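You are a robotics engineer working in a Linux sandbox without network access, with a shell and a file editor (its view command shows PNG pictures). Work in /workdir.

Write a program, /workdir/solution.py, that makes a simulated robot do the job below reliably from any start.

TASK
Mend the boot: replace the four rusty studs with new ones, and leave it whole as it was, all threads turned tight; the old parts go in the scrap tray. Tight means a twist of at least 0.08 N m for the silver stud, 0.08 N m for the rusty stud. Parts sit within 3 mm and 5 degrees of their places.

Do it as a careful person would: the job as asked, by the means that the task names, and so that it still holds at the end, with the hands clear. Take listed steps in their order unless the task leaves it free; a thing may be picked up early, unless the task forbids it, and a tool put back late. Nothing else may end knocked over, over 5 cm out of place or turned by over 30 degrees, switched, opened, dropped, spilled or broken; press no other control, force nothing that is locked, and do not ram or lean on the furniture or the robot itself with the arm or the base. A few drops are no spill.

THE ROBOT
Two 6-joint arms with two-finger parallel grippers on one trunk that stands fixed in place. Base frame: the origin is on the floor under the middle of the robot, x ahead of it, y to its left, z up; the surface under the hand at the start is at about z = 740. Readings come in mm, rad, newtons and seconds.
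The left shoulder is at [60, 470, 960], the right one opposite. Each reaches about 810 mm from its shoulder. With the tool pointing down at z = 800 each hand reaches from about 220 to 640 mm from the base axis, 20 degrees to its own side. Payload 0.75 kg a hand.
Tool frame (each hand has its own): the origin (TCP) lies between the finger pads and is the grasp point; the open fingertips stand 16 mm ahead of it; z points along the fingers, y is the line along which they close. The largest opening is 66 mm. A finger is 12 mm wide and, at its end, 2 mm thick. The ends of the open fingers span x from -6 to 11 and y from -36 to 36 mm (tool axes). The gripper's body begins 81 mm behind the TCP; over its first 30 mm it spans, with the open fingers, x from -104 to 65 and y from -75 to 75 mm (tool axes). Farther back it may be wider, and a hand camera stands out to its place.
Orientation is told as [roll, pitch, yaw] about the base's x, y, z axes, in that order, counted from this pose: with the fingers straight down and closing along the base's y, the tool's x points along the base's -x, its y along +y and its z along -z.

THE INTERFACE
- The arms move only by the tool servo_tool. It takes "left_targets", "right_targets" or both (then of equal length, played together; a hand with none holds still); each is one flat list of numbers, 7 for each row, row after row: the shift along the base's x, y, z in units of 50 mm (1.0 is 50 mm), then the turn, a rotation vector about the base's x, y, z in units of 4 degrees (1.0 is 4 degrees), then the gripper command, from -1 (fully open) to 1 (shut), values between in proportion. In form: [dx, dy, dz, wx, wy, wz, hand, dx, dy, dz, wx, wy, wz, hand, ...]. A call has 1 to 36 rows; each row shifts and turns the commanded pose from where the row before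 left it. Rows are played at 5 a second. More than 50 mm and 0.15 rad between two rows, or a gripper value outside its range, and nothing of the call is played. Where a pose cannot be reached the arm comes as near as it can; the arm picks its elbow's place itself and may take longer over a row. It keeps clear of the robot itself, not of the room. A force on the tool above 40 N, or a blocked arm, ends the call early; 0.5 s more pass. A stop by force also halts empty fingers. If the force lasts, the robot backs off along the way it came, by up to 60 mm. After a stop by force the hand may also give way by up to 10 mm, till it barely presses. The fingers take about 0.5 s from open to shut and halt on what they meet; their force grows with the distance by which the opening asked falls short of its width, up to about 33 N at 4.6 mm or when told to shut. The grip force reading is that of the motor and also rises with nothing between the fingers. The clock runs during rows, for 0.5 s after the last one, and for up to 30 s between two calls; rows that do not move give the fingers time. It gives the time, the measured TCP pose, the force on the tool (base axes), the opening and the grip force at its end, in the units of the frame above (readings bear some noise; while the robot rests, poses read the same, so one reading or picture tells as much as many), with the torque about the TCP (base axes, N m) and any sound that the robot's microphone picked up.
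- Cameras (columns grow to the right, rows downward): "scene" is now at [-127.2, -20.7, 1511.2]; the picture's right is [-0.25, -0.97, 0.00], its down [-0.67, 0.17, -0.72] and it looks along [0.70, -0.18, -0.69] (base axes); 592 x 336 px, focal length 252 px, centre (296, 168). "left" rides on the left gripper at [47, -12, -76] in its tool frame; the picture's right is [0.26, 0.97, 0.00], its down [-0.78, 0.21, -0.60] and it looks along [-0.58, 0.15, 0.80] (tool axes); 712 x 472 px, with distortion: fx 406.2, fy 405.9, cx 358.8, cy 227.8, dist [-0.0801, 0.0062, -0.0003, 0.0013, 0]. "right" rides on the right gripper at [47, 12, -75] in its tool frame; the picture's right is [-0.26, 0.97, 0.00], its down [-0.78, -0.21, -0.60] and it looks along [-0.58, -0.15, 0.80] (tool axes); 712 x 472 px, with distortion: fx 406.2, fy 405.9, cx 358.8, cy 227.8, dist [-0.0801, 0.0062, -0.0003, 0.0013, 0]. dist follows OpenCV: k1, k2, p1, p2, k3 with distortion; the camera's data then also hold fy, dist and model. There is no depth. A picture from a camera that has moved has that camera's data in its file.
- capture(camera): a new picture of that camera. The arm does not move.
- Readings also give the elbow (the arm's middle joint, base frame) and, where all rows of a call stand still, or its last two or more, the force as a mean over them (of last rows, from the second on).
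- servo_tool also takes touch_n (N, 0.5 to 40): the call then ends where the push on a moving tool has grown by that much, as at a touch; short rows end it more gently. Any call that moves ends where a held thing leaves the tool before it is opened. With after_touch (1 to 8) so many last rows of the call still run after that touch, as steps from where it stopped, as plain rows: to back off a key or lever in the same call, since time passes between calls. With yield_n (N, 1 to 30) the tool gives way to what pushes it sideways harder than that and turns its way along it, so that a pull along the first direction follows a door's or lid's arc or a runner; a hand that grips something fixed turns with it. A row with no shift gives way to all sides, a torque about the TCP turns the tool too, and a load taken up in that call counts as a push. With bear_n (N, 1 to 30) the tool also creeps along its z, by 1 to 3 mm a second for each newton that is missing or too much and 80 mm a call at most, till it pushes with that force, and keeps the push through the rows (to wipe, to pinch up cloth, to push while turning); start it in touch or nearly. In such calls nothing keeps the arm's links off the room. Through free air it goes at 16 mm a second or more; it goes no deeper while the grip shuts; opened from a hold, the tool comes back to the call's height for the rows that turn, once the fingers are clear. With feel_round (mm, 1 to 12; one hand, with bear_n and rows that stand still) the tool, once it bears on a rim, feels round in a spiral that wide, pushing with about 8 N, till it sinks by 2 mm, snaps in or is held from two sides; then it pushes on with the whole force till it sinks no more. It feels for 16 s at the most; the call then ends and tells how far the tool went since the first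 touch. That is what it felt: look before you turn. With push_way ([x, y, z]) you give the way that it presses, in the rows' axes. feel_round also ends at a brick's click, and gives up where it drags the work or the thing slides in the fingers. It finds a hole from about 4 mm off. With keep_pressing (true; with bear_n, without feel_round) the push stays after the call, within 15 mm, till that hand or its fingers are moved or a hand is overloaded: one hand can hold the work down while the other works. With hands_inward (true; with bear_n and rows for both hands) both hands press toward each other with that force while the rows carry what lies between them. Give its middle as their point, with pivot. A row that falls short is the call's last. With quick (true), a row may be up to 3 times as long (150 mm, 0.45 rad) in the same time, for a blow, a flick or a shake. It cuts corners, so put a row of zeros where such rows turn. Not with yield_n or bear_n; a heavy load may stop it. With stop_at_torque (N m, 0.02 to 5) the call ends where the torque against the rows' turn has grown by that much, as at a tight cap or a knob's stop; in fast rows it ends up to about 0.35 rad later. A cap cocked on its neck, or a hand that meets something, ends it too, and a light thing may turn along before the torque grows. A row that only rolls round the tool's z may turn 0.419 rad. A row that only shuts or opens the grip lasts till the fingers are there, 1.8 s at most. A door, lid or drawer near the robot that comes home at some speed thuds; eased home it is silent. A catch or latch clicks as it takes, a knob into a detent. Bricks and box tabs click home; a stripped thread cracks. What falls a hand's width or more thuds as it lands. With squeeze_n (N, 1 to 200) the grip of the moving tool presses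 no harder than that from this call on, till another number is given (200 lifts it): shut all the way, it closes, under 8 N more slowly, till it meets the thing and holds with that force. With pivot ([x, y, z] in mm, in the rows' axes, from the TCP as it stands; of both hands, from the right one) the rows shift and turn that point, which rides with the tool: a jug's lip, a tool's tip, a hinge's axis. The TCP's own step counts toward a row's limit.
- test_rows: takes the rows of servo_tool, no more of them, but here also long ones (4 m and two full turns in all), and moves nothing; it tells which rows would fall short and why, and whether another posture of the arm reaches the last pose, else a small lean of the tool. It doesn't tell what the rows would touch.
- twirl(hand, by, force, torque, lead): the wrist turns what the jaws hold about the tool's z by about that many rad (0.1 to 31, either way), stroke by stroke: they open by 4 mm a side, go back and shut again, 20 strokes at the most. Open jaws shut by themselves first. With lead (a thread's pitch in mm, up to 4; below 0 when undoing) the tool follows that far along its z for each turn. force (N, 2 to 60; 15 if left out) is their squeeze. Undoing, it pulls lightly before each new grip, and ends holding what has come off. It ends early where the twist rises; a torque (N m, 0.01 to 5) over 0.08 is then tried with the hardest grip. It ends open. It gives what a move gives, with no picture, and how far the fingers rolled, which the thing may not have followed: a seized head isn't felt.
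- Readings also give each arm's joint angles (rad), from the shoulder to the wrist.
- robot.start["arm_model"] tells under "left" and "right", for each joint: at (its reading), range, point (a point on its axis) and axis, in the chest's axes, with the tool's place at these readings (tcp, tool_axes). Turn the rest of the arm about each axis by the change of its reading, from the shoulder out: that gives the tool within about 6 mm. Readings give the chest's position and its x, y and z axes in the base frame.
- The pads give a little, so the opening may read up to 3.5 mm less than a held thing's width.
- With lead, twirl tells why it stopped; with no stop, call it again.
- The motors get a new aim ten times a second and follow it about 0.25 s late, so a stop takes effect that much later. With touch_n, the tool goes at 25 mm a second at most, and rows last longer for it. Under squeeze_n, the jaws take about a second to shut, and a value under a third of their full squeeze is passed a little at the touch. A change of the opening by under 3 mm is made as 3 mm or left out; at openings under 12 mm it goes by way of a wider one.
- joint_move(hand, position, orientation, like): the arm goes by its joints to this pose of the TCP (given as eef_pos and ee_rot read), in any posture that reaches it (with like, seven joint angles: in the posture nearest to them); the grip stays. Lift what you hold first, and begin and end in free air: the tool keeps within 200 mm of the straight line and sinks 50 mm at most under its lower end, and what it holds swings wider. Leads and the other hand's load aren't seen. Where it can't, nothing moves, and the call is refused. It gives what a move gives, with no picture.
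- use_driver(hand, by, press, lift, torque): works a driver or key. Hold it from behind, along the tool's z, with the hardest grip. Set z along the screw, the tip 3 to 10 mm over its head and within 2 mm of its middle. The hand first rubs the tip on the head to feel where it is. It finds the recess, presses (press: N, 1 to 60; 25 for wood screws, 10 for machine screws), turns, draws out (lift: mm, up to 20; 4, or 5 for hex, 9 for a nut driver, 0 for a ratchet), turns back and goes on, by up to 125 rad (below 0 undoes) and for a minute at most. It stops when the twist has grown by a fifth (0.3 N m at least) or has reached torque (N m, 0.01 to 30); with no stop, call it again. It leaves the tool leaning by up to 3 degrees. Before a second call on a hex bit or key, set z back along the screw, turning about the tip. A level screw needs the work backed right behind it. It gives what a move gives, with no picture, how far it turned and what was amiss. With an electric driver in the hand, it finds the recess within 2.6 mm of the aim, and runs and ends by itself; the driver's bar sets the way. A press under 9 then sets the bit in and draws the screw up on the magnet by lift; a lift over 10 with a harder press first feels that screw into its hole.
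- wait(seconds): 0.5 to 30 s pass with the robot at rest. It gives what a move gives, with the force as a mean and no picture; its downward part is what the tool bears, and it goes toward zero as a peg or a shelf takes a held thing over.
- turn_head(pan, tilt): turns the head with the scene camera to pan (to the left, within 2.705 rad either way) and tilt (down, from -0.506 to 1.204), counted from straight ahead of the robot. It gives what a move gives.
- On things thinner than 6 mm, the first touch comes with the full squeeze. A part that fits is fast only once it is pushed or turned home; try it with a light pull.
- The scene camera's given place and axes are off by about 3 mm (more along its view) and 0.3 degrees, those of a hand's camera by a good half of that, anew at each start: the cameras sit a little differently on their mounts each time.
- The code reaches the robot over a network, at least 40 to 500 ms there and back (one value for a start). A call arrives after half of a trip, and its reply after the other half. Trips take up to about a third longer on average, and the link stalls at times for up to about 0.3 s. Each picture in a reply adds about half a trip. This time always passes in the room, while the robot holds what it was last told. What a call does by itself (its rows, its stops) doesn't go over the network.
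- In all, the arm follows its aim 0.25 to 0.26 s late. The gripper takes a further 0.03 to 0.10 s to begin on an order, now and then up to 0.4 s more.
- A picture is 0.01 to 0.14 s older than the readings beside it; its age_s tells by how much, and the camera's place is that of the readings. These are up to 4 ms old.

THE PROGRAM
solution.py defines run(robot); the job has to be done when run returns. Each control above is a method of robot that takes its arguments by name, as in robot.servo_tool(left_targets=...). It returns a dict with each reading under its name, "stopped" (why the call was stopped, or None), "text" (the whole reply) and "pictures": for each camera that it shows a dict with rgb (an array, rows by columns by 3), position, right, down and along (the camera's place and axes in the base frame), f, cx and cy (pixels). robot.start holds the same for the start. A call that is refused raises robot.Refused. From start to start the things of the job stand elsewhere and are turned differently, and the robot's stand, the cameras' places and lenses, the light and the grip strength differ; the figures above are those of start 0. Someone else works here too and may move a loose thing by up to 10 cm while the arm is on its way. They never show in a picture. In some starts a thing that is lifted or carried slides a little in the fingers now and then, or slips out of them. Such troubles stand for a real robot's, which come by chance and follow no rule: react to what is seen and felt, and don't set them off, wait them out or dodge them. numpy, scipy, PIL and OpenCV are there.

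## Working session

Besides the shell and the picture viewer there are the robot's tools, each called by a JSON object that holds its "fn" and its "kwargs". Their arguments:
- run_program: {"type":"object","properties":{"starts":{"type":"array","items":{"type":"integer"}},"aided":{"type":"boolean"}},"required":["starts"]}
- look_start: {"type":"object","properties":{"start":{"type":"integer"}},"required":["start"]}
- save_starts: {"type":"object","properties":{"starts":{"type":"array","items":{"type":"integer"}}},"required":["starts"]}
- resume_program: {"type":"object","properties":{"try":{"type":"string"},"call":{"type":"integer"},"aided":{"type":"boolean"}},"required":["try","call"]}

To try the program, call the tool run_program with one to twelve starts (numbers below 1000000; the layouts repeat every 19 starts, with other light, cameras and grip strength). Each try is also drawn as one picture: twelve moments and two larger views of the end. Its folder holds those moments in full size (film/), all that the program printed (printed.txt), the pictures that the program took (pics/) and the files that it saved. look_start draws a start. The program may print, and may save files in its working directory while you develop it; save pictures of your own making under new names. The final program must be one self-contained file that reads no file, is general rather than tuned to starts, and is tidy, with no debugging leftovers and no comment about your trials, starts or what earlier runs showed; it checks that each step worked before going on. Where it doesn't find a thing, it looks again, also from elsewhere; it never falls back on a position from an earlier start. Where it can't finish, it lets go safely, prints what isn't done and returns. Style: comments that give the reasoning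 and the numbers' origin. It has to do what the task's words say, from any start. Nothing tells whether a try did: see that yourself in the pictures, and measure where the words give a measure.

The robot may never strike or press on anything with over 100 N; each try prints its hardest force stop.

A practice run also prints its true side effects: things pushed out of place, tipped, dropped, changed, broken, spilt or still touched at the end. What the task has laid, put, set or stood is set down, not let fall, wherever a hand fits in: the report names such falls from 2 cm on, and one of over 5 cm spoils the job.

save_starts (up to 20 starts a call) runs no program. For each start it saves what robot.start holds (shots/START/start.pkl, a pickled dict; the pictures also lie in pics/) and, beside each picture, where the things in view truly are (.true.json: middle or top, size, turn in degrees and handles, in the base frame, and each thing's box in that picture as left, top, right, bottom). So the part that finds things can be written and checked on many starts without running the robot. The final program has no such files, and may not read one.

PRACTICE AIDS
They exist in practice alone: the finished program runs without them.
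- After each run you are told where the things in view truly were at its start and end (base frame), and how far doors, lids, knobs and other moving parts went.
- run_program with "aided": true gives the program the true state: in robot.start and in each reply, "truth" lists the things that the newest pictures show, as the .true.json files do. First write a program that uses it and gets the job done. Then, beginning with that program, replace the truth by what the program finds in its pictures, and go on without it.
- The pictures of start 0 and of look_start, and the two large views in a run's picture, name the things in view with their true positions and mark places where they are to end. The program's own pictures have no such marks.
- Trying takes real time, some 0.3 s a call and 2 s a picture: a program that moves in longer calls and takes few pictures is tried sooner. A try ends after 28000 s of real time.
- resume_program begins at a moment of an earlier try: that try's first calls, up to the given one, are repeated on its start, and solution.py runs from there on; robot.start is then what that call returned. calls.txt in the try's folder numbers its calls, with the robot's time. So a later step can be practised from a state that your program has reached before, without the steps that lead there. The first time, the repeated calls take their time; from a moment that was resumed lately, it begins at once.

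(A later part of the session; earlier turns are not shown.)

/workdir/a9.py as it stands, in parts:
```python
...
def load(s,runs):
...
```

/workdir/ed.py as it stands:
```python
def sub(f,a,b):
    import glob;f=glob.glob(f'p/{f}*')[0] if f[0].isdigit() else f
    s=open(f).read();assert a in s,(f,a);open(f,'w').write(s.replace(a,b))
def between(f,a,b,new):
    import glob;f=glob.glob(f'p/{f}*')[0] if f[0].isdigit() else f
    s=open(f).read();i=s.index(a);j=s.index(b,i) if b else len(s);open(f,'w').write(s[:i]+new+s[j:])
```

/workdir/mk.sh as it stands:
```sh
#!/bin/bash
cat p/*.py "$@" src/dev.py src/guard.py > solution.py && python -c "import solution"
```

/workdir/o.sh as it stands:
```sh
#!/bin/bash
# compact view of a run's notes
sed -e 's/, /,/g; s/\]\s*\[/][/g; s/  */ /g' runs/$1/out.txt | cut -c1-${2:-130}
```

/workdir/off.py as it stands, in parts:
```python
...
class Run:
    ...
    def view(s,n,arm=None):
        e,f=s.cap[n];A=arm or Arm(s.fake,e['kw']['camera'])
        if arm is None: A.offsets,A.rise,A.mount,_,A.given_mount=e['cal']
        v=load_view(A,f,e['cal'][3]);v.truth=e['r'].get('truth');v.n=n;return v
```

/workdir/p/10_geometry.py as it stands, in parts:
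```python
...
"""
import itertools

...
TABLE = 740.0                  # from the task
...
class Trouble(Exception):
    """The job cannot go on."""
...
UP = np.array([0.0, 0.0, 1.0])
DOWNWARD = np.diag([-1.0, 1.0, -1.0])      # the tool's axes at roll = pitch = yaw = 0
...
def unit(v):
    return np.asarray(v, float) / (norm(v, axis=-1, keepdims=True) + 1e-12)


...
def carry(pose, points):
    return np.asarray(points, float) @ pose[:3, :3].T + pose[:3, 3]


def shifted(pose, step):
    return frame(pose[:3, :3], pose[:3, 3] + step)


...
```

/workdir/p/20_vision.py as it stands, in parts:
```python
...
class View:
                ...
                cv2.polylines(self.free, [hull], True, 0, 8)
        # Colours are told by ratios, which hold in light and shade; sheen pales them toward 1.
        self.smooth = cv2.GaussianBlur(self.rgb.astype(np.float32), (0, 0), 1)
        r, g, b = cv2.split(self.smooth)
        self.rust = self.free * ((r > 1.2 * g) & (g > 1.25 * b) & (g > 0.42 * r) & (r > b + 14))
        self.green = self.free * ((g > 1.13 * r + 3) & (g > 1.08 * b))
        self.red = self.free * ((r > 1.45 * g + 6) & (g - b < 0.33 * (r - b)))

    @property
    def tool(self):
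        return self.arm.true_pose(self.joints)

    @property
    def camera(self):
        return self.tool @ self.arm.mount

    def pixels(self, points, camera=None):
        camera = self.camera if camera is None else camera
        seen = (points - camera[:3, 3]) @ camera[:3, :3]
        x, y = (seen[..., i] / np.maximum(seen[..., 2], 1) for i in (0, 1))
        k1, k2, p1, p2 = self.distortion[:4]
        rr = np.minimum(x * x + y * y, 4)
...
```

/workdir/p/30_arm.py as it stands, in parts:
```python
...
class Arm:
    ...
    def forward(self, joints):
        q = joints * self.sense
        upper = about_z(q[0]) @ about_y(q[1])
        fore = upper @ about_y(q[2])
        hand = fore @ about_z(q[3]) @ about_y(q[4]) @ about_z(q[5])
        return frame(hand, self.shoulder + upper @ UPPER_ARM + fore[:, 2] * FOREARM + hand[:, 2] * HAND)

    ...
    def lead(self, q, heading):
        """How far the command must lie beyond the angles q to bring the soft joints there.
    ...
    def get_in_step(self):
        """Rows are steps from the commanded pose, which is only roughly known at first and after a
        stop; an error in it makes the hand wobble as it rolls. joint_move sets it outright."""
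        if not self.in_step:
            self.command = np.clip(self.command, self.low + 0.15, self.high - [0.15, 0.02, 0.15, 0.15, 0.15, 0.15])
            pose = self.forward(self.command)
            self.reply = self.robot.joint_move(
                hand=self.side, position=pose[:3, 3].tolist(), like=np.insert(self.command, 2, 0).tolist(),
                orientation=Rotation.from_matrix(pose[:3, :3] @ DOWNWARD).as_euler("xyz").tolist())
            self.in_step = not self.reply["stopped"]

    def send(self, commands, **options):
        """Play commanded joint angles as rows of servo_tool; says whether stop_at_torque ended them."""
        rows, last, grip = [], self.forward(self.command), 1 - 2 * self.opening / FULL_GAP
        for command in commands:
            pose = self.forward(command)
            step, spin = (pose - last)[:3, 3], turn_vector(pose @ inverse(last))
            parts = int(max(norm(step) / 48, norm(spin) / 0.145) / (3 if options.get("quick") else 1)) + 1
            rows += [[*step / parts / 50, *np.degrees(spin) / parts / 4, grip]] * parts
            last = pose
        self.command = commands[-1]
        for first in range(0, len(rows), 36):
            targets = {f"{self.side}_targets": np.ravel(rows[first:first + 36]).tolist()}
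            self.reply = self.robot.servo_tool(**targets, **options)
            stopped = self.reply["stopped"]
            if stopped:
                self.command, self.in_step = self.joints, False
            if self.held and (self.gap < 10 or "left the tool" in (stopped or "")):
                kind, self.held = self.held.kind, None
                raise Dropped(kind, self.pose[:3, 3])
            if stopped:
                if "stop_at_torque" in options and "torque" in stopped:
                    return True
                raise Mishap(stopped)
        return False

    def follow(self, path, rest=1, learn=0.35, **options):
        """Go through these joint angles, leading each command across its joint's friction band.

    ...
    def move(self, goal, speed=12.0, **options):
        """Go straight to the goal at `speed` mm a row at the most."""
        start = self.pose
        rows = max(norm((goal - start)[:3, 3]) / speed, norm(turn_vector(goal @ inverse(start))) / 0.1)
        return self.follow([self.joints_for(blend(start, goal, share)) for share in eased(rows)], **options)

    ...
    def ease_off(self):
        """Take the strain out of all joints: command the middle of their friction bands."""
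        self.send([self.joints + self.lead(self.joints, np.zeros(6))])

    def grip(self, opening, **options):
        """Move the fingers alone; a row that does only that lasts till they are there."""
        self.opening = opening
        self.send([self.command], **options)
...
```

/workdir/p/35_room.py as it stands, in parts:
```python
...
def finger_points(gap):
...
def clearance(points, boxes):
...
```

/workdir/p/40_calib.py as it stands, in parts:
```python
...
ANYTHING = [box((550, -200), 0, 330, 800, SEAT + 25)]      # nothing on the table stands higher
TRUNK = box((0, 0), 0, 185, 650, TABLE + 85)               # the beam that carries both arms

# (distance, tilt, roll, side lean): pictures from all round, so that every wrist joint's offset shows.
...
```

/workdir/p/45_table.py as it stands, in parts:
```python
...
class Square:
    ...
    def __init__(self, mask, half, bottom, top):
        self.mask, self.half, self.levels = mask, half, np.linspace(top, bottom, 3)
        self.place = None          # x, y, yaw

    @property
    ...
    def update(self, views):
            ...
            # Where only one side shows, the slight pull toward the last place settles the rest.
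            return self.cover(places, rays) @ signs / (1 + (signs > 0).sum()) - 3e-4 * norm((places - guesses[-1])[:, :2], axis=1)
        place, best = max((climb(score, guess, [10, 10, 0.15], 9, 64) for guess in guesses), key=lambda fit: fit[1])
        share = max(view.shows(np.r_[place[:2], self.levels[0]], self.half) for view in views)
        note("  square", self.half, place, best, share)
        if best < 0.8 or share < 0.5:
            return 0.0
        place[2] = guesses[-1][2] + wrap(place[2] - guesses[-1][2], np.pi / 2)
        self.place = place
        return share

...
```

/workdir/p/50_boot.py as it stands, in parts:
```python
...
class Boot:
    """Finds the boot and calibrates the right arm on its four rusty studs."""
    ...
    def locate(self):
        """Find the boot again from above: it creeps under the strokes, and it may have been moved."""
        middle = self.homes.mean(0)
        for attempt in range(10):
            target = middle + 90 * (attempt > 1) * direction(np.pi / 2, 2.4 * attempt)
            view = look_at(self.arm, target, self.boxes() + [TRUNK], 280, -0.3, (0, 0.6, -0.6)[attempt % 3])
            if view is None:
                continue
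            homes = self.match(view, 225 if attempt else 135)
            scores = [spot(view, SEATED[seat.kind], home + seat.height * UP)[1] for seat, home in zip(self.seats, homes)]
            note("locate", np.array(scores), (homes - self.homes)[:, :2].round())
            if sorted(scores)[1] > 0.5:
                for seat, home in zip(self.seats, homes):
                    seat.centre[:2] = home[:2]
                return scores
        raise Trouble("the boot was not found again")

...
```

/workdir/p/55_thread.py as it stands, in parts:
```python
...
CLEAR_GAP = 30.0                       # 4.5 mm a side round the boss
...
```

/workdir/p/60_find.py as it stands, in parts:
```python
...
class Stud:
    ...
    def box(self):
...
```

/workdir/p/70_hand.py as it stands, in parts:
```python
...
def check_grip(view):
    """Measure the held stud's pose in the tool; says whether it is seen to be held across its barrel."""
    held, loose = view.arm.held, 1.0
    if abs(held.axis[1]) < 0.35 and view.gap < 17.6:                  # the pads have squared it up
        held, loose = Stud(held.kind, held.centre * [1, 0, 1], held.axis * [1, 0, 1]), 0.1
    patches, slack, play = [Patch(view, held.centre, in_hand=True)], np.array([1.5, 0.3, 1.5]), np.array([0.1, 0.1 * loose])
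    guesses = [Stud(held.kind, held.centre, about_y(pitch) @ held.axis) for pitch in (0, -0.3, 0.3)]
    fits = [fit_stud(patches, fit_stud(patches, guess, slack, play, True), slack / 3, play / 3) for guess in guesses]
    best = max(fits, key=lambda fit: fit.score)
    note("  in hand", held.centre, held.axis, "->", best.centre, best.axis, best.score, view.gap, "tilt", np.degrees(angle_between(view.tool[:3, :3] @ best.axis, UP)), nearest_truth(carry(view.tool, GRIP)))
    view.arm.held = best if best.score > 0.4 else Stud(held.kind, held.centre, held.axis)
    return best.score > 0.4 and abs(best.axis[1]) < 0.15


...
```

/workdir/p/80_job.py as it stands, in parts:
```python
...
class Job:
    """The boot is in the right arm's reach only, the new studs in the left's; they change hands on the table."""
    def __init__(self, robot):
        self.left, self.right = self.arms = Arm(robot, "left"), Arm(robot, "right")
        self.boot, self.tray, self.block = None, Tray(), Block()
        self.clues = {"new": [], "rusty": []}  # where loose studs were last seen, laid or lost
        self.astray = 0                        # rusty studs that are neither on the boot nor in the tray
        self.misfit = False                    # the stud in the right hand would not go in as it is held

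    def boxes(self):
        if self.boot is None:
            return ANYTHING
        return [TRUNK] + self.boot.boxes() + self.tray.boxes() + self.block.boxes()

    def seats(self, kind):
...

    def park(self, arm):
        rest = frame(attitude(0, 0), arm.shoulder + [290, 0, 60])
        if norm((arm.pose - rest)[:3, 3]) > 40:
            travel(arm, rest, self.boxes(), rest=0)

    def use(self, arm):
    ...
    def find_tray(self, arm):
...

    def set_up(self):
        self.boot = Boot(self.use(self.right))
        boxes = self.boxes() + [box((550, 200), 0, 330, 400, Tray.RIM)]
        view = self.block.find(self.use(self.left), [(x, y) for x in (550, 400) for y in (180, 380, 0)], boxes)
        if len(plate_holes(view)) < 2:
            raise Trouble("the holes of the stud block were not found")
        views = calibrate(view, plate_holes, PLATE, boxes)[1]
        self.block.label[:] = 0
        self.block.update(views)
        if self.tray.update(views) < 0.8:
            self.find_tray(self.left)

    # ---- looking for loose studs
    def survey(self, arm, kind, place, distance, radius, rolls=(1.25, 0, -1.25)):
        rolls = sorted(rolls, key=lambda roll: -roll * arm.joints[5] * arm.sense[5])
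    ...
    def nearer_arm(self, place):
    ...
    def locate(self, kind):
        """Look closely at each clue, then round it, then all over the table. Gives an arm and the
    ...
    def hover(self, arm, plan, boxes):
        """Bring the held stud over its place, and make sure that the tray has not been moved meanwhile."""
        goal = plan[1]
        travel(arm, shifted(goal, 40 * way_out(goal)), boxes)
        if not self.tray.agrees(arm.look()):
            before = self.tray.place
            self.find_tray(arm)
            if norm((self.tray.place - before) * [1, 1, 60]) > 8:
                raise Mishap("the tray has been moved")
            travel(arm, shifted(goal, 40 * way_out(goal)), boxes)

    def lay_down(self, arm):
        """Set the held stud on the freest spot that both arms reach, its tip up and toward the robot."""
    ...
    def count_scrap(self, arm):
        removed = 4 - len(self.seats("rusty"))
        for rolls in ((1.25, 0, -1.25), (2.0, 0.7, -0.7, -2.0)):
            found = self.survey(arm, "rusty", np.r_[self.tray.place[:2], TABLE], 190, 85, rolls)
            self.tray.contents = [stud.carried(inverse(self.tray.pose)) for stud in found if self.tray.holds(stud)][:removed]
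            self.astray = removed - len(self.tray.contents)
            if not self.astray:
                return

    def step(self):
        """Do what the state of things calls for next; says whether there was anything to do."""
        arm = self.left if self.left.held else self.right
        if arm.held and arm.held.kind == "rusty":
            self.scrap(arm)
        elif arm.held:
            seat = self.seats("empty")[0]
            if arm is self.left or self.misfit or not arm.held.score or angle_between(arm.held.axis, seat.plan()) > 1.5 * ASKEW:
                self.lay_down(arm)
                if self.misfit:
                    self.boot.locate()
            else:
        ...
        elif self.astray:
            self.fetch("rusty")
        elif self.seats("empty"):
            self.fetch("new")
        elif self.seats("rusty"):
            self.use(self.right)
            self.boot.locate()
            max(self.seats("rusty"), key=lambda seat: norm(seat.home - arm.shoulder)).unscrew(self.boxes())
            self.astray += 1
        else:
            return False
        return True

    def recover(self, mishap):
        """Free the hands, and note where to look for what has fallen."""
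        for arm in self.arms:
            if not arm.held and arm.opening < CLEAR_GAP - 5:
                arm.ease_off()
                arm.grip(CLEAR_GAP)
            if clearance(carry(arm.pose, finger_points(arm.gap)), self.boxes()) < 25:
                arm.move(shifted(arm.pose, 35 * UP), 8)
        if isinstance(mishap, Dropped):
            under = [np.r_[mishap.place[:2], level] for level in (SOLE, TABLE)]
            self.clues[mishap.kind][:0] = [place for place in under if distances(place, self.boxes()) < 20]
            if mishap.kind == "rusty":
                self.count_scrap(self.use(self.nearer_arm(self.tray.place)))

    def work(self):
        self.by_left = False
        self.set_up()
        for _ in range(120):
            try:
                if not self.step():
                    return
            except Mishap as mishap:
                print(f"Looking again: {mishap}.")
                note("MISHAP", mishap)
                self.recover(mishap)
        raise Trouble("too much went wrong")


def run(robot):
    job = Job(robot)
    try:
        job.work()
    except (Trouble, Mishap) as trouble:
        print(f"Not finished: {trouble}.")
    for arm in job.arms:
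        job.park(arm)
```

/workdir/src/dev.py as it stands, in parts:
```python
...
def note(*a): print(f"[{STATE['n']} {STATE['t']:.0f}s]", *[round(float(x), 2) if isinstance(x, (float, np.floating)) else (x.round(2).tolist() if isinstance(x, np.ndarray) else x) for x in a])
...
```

```bash
cd /workdir && ./o.sh 016_start0 190 | grep -v -E "^\[[0-9]+ [0-9]+s\] (feel|square|agrees)" | head -110
```

```text
[20 32s] calibrate right 0.22 [0.0,-0.44,0.4,0.38,0.86,3.4] -0.88 [[498.09,-321.96],[554.26,-371.28],[659.38,-350.49],[652.67,-305.1]][4,4,3,4,4,3,4]
[20 32s] boot 0.21 [0.0,-0.17,0.39,0.36,0.85,3.35] 0.32 [[497.95,-322.17],[554.12,-371.23],[658.85,-350.45],[652.02,-305.14]][4,4,3,4,4,3,1,4]
[37 62s] calibrate left 0.19 [0.0,0.05,0.09,-1.79,0.64,-4.81] 0.56 [[562.76,193.02],[563.56,138.93],[616.83,193.73],[617.61,139.65]][4,4,4,4,4,4,2,3]
[42 75s] locate [1.1100000143051147,1.0399999618530273,1.0,1.0199999809265137][[0.0,-0.0],[0.0,-0.0],[0.0,0.0],[0.0,0.0]]
[49 90s] survey left new [591.0,166.0,740.0] 280 [45,47,49] ([696.0,197.0,750.0],179,1.0) ([523.0,107.0,758.0],2,0.9) ([519.0,207.0,758.0],2,0.83) ([703.0,133.0,750.0],124,0.69)
[55 108s] survey left new [696.0,197.0,740.0] 150 [51,53,55] ([696.0,196.0,750.0],179,0.98) ([703.0,132.0,750.0],123,0.86)
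[55 108s] pick left new [696.22,196.28,750.47] 179.44 0.98 cost 3.26 axis [-0.61,0.01,0.79] up [0.61,0.0,-0.79] ('s',[696,189,750],131,180)
[57 114s] aim [-0.14,-0.12,0.0] 1.26 True
[63 124s] grip 1.5 16.8 [3.19,1.32,13.06] -0.47
[65 126s] in hand [3.19,0.0,13.06][-0.61,0.0,0.79] -> [3.26,0.29,13.82][-0.54,0.02,0.84] 1.2 16.8 tilt 174.56 ('s',[696,190,774],131,180)
[73 142s] put left cost 2.04 [316.78,2.87,750.26] 124.51 -179.08 [-3.03,2.69,-0.39] up [-0.38,0.0,-0.92]
[83 162s] survey right new [320.0,0.0,740.0] 150 [79,81,83] ([310.0,0.0,750.0],122,0.91)
[83 162s] pick right new [309.91,0.13,750.39] 121.55 0.91 cost 2.18 axis [0.99,-0.0,0.13] up [-0.41,0.0,-0.91] ('s',[316,-2,750],-165,122)
[85 168s] aim [0.16,-0.38,0.0] 0.75 True
[88 173s] grip 1.13 16.6 [2.15,0.16,12.17] 1.56
[90 176s] in hand [2.15,0.0,12.17][0.99,0.0,0.13] -> [2.14,-0.47,13.05][1.0,0.0,0.08] 0.74 16.6 tilt 119.28 ('s',[317,-3,774],-167,121)
[98 189s] put right cost 1.0 [318.32,-2.02,748.45] 90.95 179.81 [-1.58,-1.91,-0.82] up [0.06,0.0,-1.0]
[108 202s] survey right new [320.0,0.0,740.0] 150 [104,106,108] ([319.0,-1.0,750.0],89,0.87)
[108 202s] pick right new [318.76,-1.14,749.99] 89.39 0.87 cost 1.7 axis [0.74,0.0,-0.67] up [-0.66,0.0,-0.75] ('s',[325,-4,749],-90,90)
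[110 210s] aim [-0.4,-0.26,0.0] 1.07 False
[113 215s] grip 0.51 16.6 [3.17,-0.38,12.91] 0.9
[115 218s] in hand [3.17,-0.0,12.91][0.74,0.0,-0.67] -> [2.41,-0.45,14.04][0.78,0.0,-0.63] 0.94 16.6 tilt 92.55 ('s',[325,-3,774],-91,90)
[123 231s] put right cost 0.01 [318.44,-2.6,747.95] 40.47 179.26 [-1.47,-2.45,-1.1] up [0.18,0.0,-0.98]
[133 245s] survey right new [320.0,0.0,740.0] 150 [129,131,133] ([318.0,-2.0,750.0],37,0.75)
[133 245s] pick right new [317.97,-2.11,749.55] 37.43 0.75 cost -0.91 axis [-0.56,-0.0,-0.83] up [0.06,0.0,-1.0] ('s',[324,-4,749],-17,39)
[135 250s] aim [-0.21,0.34,0.0] 0.94 True
[139 257s] grip 0.81 16.6 [3.16,0.5,13.19] 0.69
[141 260s] in hand [3.16,0.0,13.19][-0.56,-0.0,-0.83] -> [2.78,-0.17,12.33][-0.56,-0.0,-0.83] 0.69 16.6 tilt 38.06 ('s',[325,-3,773],-17,39)
[142 264s] FINAL
[143 264s] in hand [2.78,-0.0,12.33][-0.56,-0.0,-0.83] -> [1.78,-0.53,14.49][-0.56,-0.0,-0.83] 0.74 16.6 tilt 0.8 ('s',[657,-308,916],-154,0)
[146 274s] put right cost 0.0 [238.54,-449.07,755.4] 30.27 134.64 [-1.4,0.88,6.04] up [-0.06,0.0,-1.0]
[152 285s] locate [1.059999942779541,1.059999942779541,0.9900000095367432,1.0299999713897705][[0.0,-0.0],[0.0,-0.0],[0.0,0.0],[0.0,0.0]]
[160 301s] survey left new [523.0,107.0,740.0] 150 [156,158,160] ([523.0,108.0,758.0],0,0.98)
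[160 301s] pick left new [522.84,107.55,758.24] 0.49 0.98 cost 1.02 axis [0.05,0.0,-1.0] up [0.06,0.0,-1.0] ('s',[522,102,758],-76,0)
[162 309s] aim [-0.39,-0.2,0.0] 1.23 True
[166 315s] grip 0.95 16.6 [2.52,0.46,12.57] -0.63
[168 318s] in hand [2.52,0.0,12.57][0.06,-0.0,-1.0] -> [2.28,0.27,12.72][0.04,-0.01,-1.0] 0.83 16.6 tilt 1.92 ('s',[523,101,785],-76,0)
[177 334s] put left cost 0.28 [319.21,0.72,749.3] 36.32 -178.9 [-0.78,0.61,0.29] up [-0.56,0.0,-0.83]
[187 354s] survey right new [320.0,0.0,740.0] 150 [183,185,187] ([312.0,-1.0,749.0],38,0.8)
[187 354s] pick right new [311.57,-1.08,749.17] 38.44 0.8 cost -0.98 axis [-0.62,-0.0,-0.78] up [0.0,0.0,-1.0] ('s',[318,-3,749],99,39)
[189 361s] aim [-0.35,0.41,0.0] 0.91 True
[193 368s] grip 0.94 16.6 [2.67,0.52,12.71] 2.73
[195 370s] in hand [2.67,0.0,12.71][-0.62,-0.0,-0.78] -> [2.09,-0.42,13.03][-0.63,-0.01,-0.78] 0.67 16.6 tilt 39.09 ('s',[317,-4,774],100,39)
[196 377s] FINAL
[197 377s] in hand [2.09,-0.0,13.03][-0.63,-0.0,-0.78] -> [1.86,-0.49,13.25][-0.63,0.0,-0.78] 0.74 16.6 tilt 0.7 ('s',[663,-353,917],-38,0)
[203 390s] put right cost 0.0 [263.33,-391.75,747.26] 43.99 1.15 [-6.31,-1.58,-1.95] up [0.06,0.0,-1.0]
[209 401s] locate [1.090000033378601,1.059999942779541,0.9300000071525574,1.0299999713897705][[0.0,-0.0],[0.0,-0.0],[0.0,0.0],[0.0,0.0]]
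[217 418s] survey left new [519.0,207.0,740.0] 150 [213,215,217] ([519.0,207.0,758.0],1,0.97)
[217 418s] pick left new [518.77,206.68,757.98] 0.73 0.97 cost 1.03 axis [-0.01,0.01,-1.0] up [0.0,0.0,-1.0] ('s',[519,201,758],7,0)
[219 424s] aim [0.12,-0.03,0.0] 1.11 True
[225 433s] grip 0.84 16.8 [3.22,-0.33,11.88] 3.13
[227 435s] in hand [3.22,-0.0,11.88][-0.01,0.0,-1.0] -> [2.22,0.21,11.75][0.01,-0.0,-1.0] 0.89 16.8 tilt 0.54 ('s',[522,200,785],7,1)
[234 449s] put left cost 0.56 [319.26,0.47,749.85] 36.76 97.49 [-0.77,0.4,0.97] up [0.61,0.0,-0.79]
[244 468s] survey right new [320.0,0.0,740.0] 150 [240,242,244] ([314.0,-1.0,750.0],38,0.84)
[244 468s] pick right new [313.96,-1.44,749.57] 37.89 0.84 cost 1.09 axis [-0.57,-0.0,-0.82] up [0.06,0.0,-1.0] ('s',[320,-4,749],-106,37)
[246 474s] aim [0.2,0.14,0.0] 0.84 True
[252 484s] grip 1.71 16.8 [3.62,-0.84,11.15] 2.06
[254 487s] in hand [3.62,-0.0,11.15][-0.57,-0.0,-0.82] -> [3.74,-0.33,11.1][-0.56,-0.01,-0.83] 0.85 16.8 tilt 38.0 ('s',[319,-4,772],-107,39)
[261 498s] put right cost 0.12 [318.79,-2.03,749.31] 37.43 178.1 [-1.15,-1.93,0.37] up [0.06,0.0,-1.0]
[271 512s] survey right new [320.0,0.0,740.0] 150 [267,269,271] ([320.0,-2.0,749.0],38,0.72)
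[271 512s] pick right new [319.72,-2.45,749.45] 37.98 0.72 cost -0.36 axis [0.0,-0.0,-1.0] up [-0.61,0.0,-0.79] ('s',[326,-5,749],-13,39)
[273 517s] aim [0.27,-0.12,0.0] 1.05 True
[277 524s] grip 1.16 16.6 [3.47,-1.11,12.89] -0.07
[279 527s] in hand [3.47,-0.0,12.89][0.0,0.0,-1.0] -> [1.88,-0.52,15.47][0.05,-0.0,-1.0] 0.86 16.6 tilt 40.44 ('s',[325,-4,773],-13,38)
[280 533s] FINAL
[281 533s] in hand [1.88,-0.0,15.47][0.05,-0.0,-1.0] -> [2.85,-0.48,14.05][0.01,0.01,-1.0] 1.02 16.6 tilt 1.89 ('s',[556,-375,918],22,2)
[288 547s] put right cost 0.0 [291.81,-479.88,748.09] 2.65 173.74 [-7.79,0.08,-1.53] up [-0.06,0.0,-1.0]
[294 558s] locate [1.100000023841858,1.0700000524520874,0.9599999785423279,1.0399999618530273][[0.0,-0.0],[0.0,-0.0],[0.0,0.0],[0.0,0.0]]
[302 576s] survey left new [703.0,132.0,740.0] 150 [298,300,302] ([703.0,132.0,750.0],122,0.87)
[302 576s] pick left new [702.68,132.45,749.85] 122.28 0.87 cost 6.47 axis [0.96,-0.22,-0.19] up [-0.7,0.0,-0.71] ('s',[702,125,750],106,121)
[304 582s] aim [-0.12,-0.17,0.0] 0.97 True
[307 588s] grip 0.72 17.6 [3.18,0.62,13.96] -0.23
[309 590s] in hand [3.18,0.62,13.96][0.96,-0.22,-0.19] -> [3.17,0.23,13.83][0.96,-0.2,-0.18] 0.88 17.6 tilt 123.62 ('s',[703,125,775],106,121)
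[316 604s] put left cost 0.49 [320.25,-0.28,749.72] 42.36 -140.68 [0.27,-0.23,0.53] up [0.61,0.0,-0.79]
[326 624s] survey right new [320.0,0.0,740.0] 150 [322,324,326] ([313.0,-3.0,749.0],36,0.92)
[326 624s] pick right new [312.52,-2.81,749.45] 35.65 0.92 cost 0.43 axis [0.02,-0.0,-1.0] up [-0.56,0.0,-0.83] ('s',[319,-5,749],67,37)
[328 631s] aim [1.01,0.42,0.0] 1.05 True
[334 640s] grip 1.19 16.6 [2.85,0.94,13.68] 0.37
[336 643s] in hand [2.85,0.0,13.68][0.02,-0.0,-1.0] -> [1.37,-0.52,17.28][0.07,0.01,-1.0] 0.91 16.6 tilt 37.91 ('s',[318,-6,773],65,38)
[337 647s] FINAL
[338 647s] in hand [1.37,-0.0,17.28][0.07,0.0,-1.0] -> [2.04,-0.51,16.11][0.06,0.01,-1.0] 1.03 16.6 tilt 0.3 ('s',[499,-324,921],63,1)
[345 661s] put right cost 0.0 [294.73,-333.16,747.52] 5.54 167.5 [-4.91,-3.03,-2.13] up [-0.06,0.0,-1.0]
```

```bash
cd /workdir && ls runs/016_start0 runs/016_start0/film; ./o.sh 016_start0 190 | tail -12; python - <<'E'
import pickle,numpy as np,re,collections,glob
for f in glob.glob('runs/016*/log.pkl'):
  L=pickle.load(open(f,'rb'))
  k=0
  for e in L:
    for l in e['r']['text'].split('\n'):
        if 'out of reach' in l and k<12: print(f[5:-8],e['n'],l[55:300]);k+=1
E
```

```text
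runs/016_start0:
calls.txt
film
film.png
log.pkl
out.txt
pics
printed.txt
solution.py

runs/016_start0/film:
00_0s.png
01_26s.png
02_59s.png
03_90s.png
04_121s.png
05_162s.png
06_222s.png
07_279s.png
08_348s.png
09_433s.png
10_567s.png
11_666s.png
[326 624s] pick right new [312.52,-2.81,749.45] 35.65 0.92 cost 0.43 axis [0.02,-0.0,-1.0] up [-0.56,0.0,-0.83] ('s',[319,-5,749],67,37)
[328 631s] aim [1.01,0.42,0.0] 1.05 True
[334 640s] grip 1.19 16.6 [2.85,0.94,13.68] 0.37
[336 643s] in hand [2.85,0.0,13.68][0.02,-0.0,-1.0] -> [1.37,-0.52,17.28][0.07,0.01,-1.0] 0.91 16.6 tilt 37.91 ('s',[318,-6,773],65,38)
[337 647s] FINAL
[338 647s] in hand [1.37,-0.0,17.28][0.07,0.0,-1.0] -> [2.04,-0.51,16.11][0.06,0.01,-1.0] 1.03 16.6 tilt 0.3 ('s',[499,-324,921],63,1)
[341 656s] feel 2.0 [-1.04,-0.63,-1.88] 2.4 16.6
[342 657s] feel 4.0 [-2.61,-1.42,-4.04] 2.3 16.6
[343 658s] feel 6.0 [-3.72,-2.64,-5.52] 0.92 16.6
[344 660s] feel 8.0 [-5.71,-3.8,-8.67] 0.13 16.6
[345 661s] feel 10.0 [-5.95,-3.97,-9.16] 7.65 16.6
[345 661s] put right cost 0.0 [294.73,-333.16,747.52] 5.54 167.5 [-4.91,-3.03,-2.13] up [-0.06,0.0,-1.0]
016_start5 101 an: row 1 (row 1: the arm would meet the robot's body; short by 3.0 mm and 0.017 rad)
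016_start5 110 an: row 17 (row 17: joint 5 at its end (1 is at the shoulder); short by 9.0 mm and 0.052 rad)
016_start5 113 an: row 1 (row 1: joint 5 at its end (1 is at the shoulder); short by 31.0 mm and 0.105 rad)
016_start5 141 an: row 1 (row 1: joint 5 at its end (1 is at the shoulder); short by 87.0 mm and 0.297 rad)
016_start5 143 an: row 1 (row 1: joint 5 at its end (1 is at the shoulder); short by 82.0 mm and 0.367 rad)
016_start5 145 an: row 1 (row 1: joint 5 at its end (1 is at the shoulder); short by 117.0 mm and 0.105 rad)
016_start5 147 an: row 1 (row 1: joint 5 at its end (1 is at the shoulder); short by 134.0 mm and 0.297 rad)
016_start5 171 an: row 1 (row 1: joint 5 at its end (1 is at the shoulder); short by 86.0 mm and 0.314 rad)
016_start5 173 an: row 1 (row 1: joint 5 at its end (1 is at the shoulder); short by 81.0 mm and 0.384 rad)
016_start5 175 an: row 1 (row 1: joint 5 at its end (1 is at the shoulder); short by 116.0 mm and 0.105 rad)
016_start5 177 an: row 1 (row 1: joint 5 at its end (1 is at the shoulder); short by 107.0 mm and 0.227 rad)
016_start5 208 an: row 1 (row 1: joint 5 at its end (1 is at the shoulder); short by 82.0 mm and 0.332 rad)
```

View /workdir/runs/016_start0/film/11_666s.png

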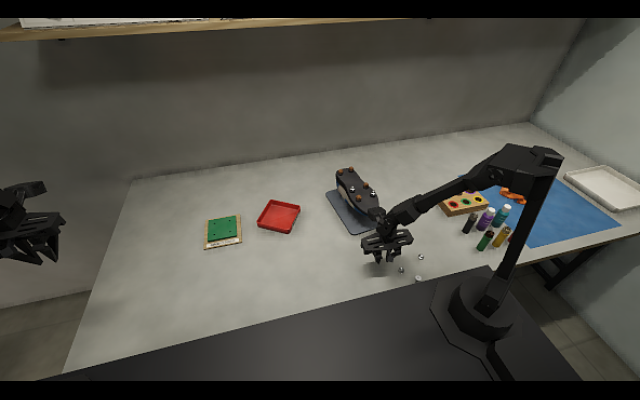

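```bash
cd /workdir && tail -5 runs/016_start0/calls.txt | cut -c1-200; python - <<'E'
import pickle,numpy as np
L=pickle.load(open('runs/016_start0/log.pkl','rb'))
for e in L:
    if e['call']=='capture' and e['n'] in (152,209,294,338): print(e['n'],[(t['name'][:3],t['centre'],t['tilt']) for t in e['r']['truth'] if 'stud' in t['name'] and t['centre'][0]<400])
for e in L[-6:]: print(e['n'],e['kw'],e['r']['right_eef_pos'],e['r']['right_wrist_force'],e['r']['right_finger_gap'])
E
```

```text
344 659.6 s servo_tool
345 660.8 s servo_tool
346 661.7 s servo_tool
347 662.9 s servo_tool
348 665.4 s servo_tool
152 [('sil', [226.0, -429.0, 750.0], 180)]
209 [('sil', [266.0, -393.0, 749.0], 39)]
294 [('sil', [296.0, -479.0, 750.0], 0)]
338 []
343 {'right_targets': 2} [303.1, -328.5, 767.3] [-0.4, 0.0, 1.2] 16.6
344 {'right_targets': 2} [301.3, -329.7, 764.1] [-1.9, -0.4, 0.7] 16.6
345 {'right_targets': 2} [301.1, -329.9, 763.6] [-2.3, -0.8, 9.0] 16.6
346 {'right_targets': 1} [301.0, -329.8, 763.7] [-2.1, -2.3, 3.2] 16.6
347 {'right_targets': 1} [301.0, -329.7, 763.7] [-1.2, -0.6, 0.5] 26.6
348 {'right_targets': 8} [298.7, -331.0, 791.0] [0.0, -0.9, -4.6] 26.6
```

```bash
cd /workdir && cat ed.py && cp -r p p_old2 && python - <<'E'
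from ed import *
sub('30','''            if stopped:
                self.command, self.in_step = self.joints, False
''','''            if stopped:
                self.command, self.in_step = self.joints, False
            elif "out of reach" in self.reply["text"]:
                stopped = "the arm fell short"
                self.command, self.in_step = self.joints + self.lead(self.joints, np.zeros(6)), False
''')
between('30','            self.reply = self.robot.joint_move(','    def send(','''            with contextlib.suppress(self.robot.Refused):
                self.reply = self.robot.joint_move(
                    hand=self.side, position=pose[:3, 3].tolist(), like=np.insert(command, 2, 0).tolist(),
                    orientation=Rotation.from_matrix(pose[:3, :3] @ DOWNWARD).as_euler("xyz").tolist())
                self.in_step = not self.reply["stopped"]
                self.command = command if self.in_step else self.joints

''')
sub('30','''            self.command = np.clip(self.command, self.low + 0.15, self.high - [0.15, 0.02, 0.15, 0.15, 0.15, 0.15])
            pose = self.forward(self.command)
''','''            command = np.clip(self.command, self.low + 0.15, self.high - [0.15, 0.02, 0.15, 0.15, 0.15, 0.15])
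            pose = self.forward(command)
''')
sub('10','import itertools','import contextlib\nimport itertools')
sub('40','''TRUNK = box((0, 0), 0, 185, 650, TABLE + 85)               # the beam that carries both arms
''','''# The beam that carries both arms, and their turrets.
TRUNK = [box((0, 0), 0, 185, 650, TABLE + 85)] + [box((60, y), 0, 90, 90, 1000) for y in (-470, 470)]
''')
sub('50','self.boxes() + [TRUNK]','self.boxes() + TRUNK')
sub('80','return [TRUNK] + self','return TRUNK + self')
sub('70','''    note("  in hand"''','''    ray = unit(best.centre - view.arm.mount[:3, 3])
    best.centre -= 0.75 * ray * (ray @ (best.centre - held.centre))    # one picture tells the distance only roughly
    note("  in hand"''')
sub('45','''        self.place = None          # x, y, yaw
''','''        self.place, self.seen_by = None, None      # x, y and yaw, in the map of that arm
''')
sub('45','''        self.place = place
''','''        self.place, self.seen_by = place, views[0].arm
''')
sub('80','''        self.find_tray(arm)
        boxes = self.boxes() + [stud''','''        if tray.seen_by is not arm:
            self.find_tray(arm)
        boxes = self.boxes() + [stud''')
sub('80','''            self.use(self.right)
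            self.boot.locate()
            max(''','''            self.find_tray(self.use(self.right))
            self.boot.locate()
            max(''')
sub('80','''        else:
            return False
        return True
''','''        elif not self.inspected:
            self.inspect()
        else:
            return False
        return True

    def inspect(self):
        """A last look at tray and boot; a stud that does not show as seated is tried once more."""
        self.count_scrap(self.use(self.nearer_arm(self.tray.place)))
        self.use(self.right)
        for seat, score in zip(self.boot.seats, self.boot.locate()):
            seat.tight = score > 0.5
        self.inspected = True
''')
sub('80','''as it is held
''','''as it is held
        self.by_left = False                   # the tray is beyond the right arm's reach
        self.inspected = False
''')
s=open('p/80_job.py').read()
s=s[:s.index('    def work(self):')]+'''    def work(self):
        mishap = None
        for _ in range(150):                   # the job takes about 40 steps
            try:
                if mishap:
                    self.recover(mishap)
                mishap = None
                if not self.step():
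                    return
            except Mishap as error:
                print(f"Looking again: {error}.")
                note("MISHAP", error)
                mishap = error
        raise Trouble("too much went wrong")

    def withdraw(self):
        """Set down what is still held, and take both hands away."""
        for arm in sorted(self.arms, key=lambda arm: arm.pose[2, 3]):
            with contextlib.suppress(Trouble, Mishap):
                self.free(arm)
                if arm.held:
                    self.lay_down(arm)
            with contextlib.suppress(Mishap):
                self.park(arm)

    def report(self):
        if self.boot is None:
            return "No stud has been replaced."
        rusty, empty, loose = (len(self.seats(kind)) for kind in ("rusty", "empty", "new"))
        return (f"New studs tight: {4 - rusty - empty - loose}, not tight: {loose}; empty seats: {empty}; "
                f"rusty studs in the tray: {len(self.tray.contents)}, on the boot: {rusty}, elsewhere: {self.astray}.")


def run(robot):
    job = Job(robot)
    try:
        job.work()
    except (Trouble, robot.Refused) as trouble:
        print(f"Not finished: {trouble}.")
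    job.withdraw()
    print(job.report())
'''
open('p/80_job.py','w').write(s)
between('80','    def recover(self','        if isinstance(mishap, Dropped)','''    def free(self, arm):
        """Let go of anything but a loose stud, and rise clear."""
        if not arm.held and arm.opening < CLEAR_GAP - 5:
            arm.ease_off()
            arm.grip(CLEAR_GAP)
        if clearance(carry(arm.pose, finger_points(arm.gap)), self.boxes()) < 25:
            arm.move(shifted(arm.pose, 35 * UP), 8)

    def recover(self, mishap):
        """Free the hands, and note where to look for what has fallen."""
        for arm in self.arms:
            self.free(arm)
''')
sub('80','''    def set_up(self):
        self.boot = Boot(self.use(self.right))
''','''    def set_up(self):
        self.boot = self.boot or Boot(self.use(self.right))
''')
sub('80','''            self.find_tray(self.left)

''','''            self.find_tray(self.left)
        self.ready = True

''')
sub('80','''        self.inspected = False
''','''        self.ready = self.inspected = False
''')
sub('80','''        if arm.held and arm.held.kind == "rusty":''','''        if not self.ready:
            self.set_up()
        elif arm.held and arm.held.kind == "rusty":''')
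E
sed -n '/def get_in_step/,/def send/p' p/30_arm.py; sed -n '/def free/,/def work/p' p/80_job.py
```

```text
def sub(f,a,b):
    import glob;f=glob.glob(f'p/{f}*')[0] if f[0].isdigit() else f
    s=open(f).read();assert a in s,(f,a);open(f,'w').write(s.replace(a,b))
def between(f,a,b,new):
    import glob;f=glob.glob(f'p/{f}*')[0] if f[0].isdigit() else f
    s=open(f).read();i=s.index(a);j=s.index(b,i) if b else len(s);open(f,'w').write(s[:i]+new+s[j:])
    def get_in_step(self):
        """Rows are steps from the commanded pose, which is only roughly known at first and after a
        stop; an error in it makes the hand wobble as it rolls. joint_move sets it outright."""
        if not self.in_step:
            command = np.clip(self.command, self.low + 0.15, self.high - [0.15, 0.02, 0.15, 0.15, 0.15, 0.15])
            pose = self.forward(command)
            with contextlib.suppress(self.robot.Refused):
                self.reply = self.robot.joint_move(
                    hand=self.side, position=pose[:3, 3].tolist(), like=np.insert(command, 2, 0).tolist(),
                    orientation=Rotation.from_matrix(pose[:3, :3] @ DOWNWARD).as_euler("xyz").tolist())
                self.in_step = not self.reply["stopped"]
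                self.command = command if self.in_step else self.joints

    def send(self, commands, **options):
    def free(self, arm):
        """Let go of anything but a loose stud, and rise clear."""
        if not arm.held and arm.opening < CLEAR_GAP - 5:
            arm.ease_off()
            arm.grip(CLEAR_GAP)
        if clearance(carry(arm.pose, finger_points(arm.gap)), self.boxes()) < 25:
            arm.move(shifted(arm.pose, 35 * UP), 8)

    def recover(self, mishap):
        """Free the hands, and note where to look for what has fallen."""
        for arm in self.arms:
            self.free(arm)
        if isinstance(mishap, Dropped):
            under = [np.r_[mishap.place[:2], level] for level in (SOLE, TABLE)]
            self.clues[mishap.kind][:0] = [place for place in under if distances(place, self.boxes()) < 20]
            if mishap.kind == "rusty":
                self.count_scrap(self.use(self.nearer_arm(self.tray.place)))

    def work(self):
```

```bash
cd /workdir && python - <<'E'
from ed import *
sub('80','''        self.astray = 0                        # rusty studs that are neither on the boot nor in the tray
''','')
sub('80','''    def park(self, arm):''','''    @property
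    def astray(self):
        """How many rusty studs are neither on the boot nor in the tray."""
        return 4 - len(self.seats("rusty")) - len(self.tray.contents)

    def park(self, arm):''')
sub('80','''            self.astray = removed - len(self.tray.contents)
''','')
sub('80','''            self.astray += 1
''','')
sub('50','note("locate", np.array(scores),','note("locate", np.array(scores, float),')
E
echo "LIMIT=2000" > src/e10.py; ./mk.sh src/e10.py
```

```text
(no output)
```

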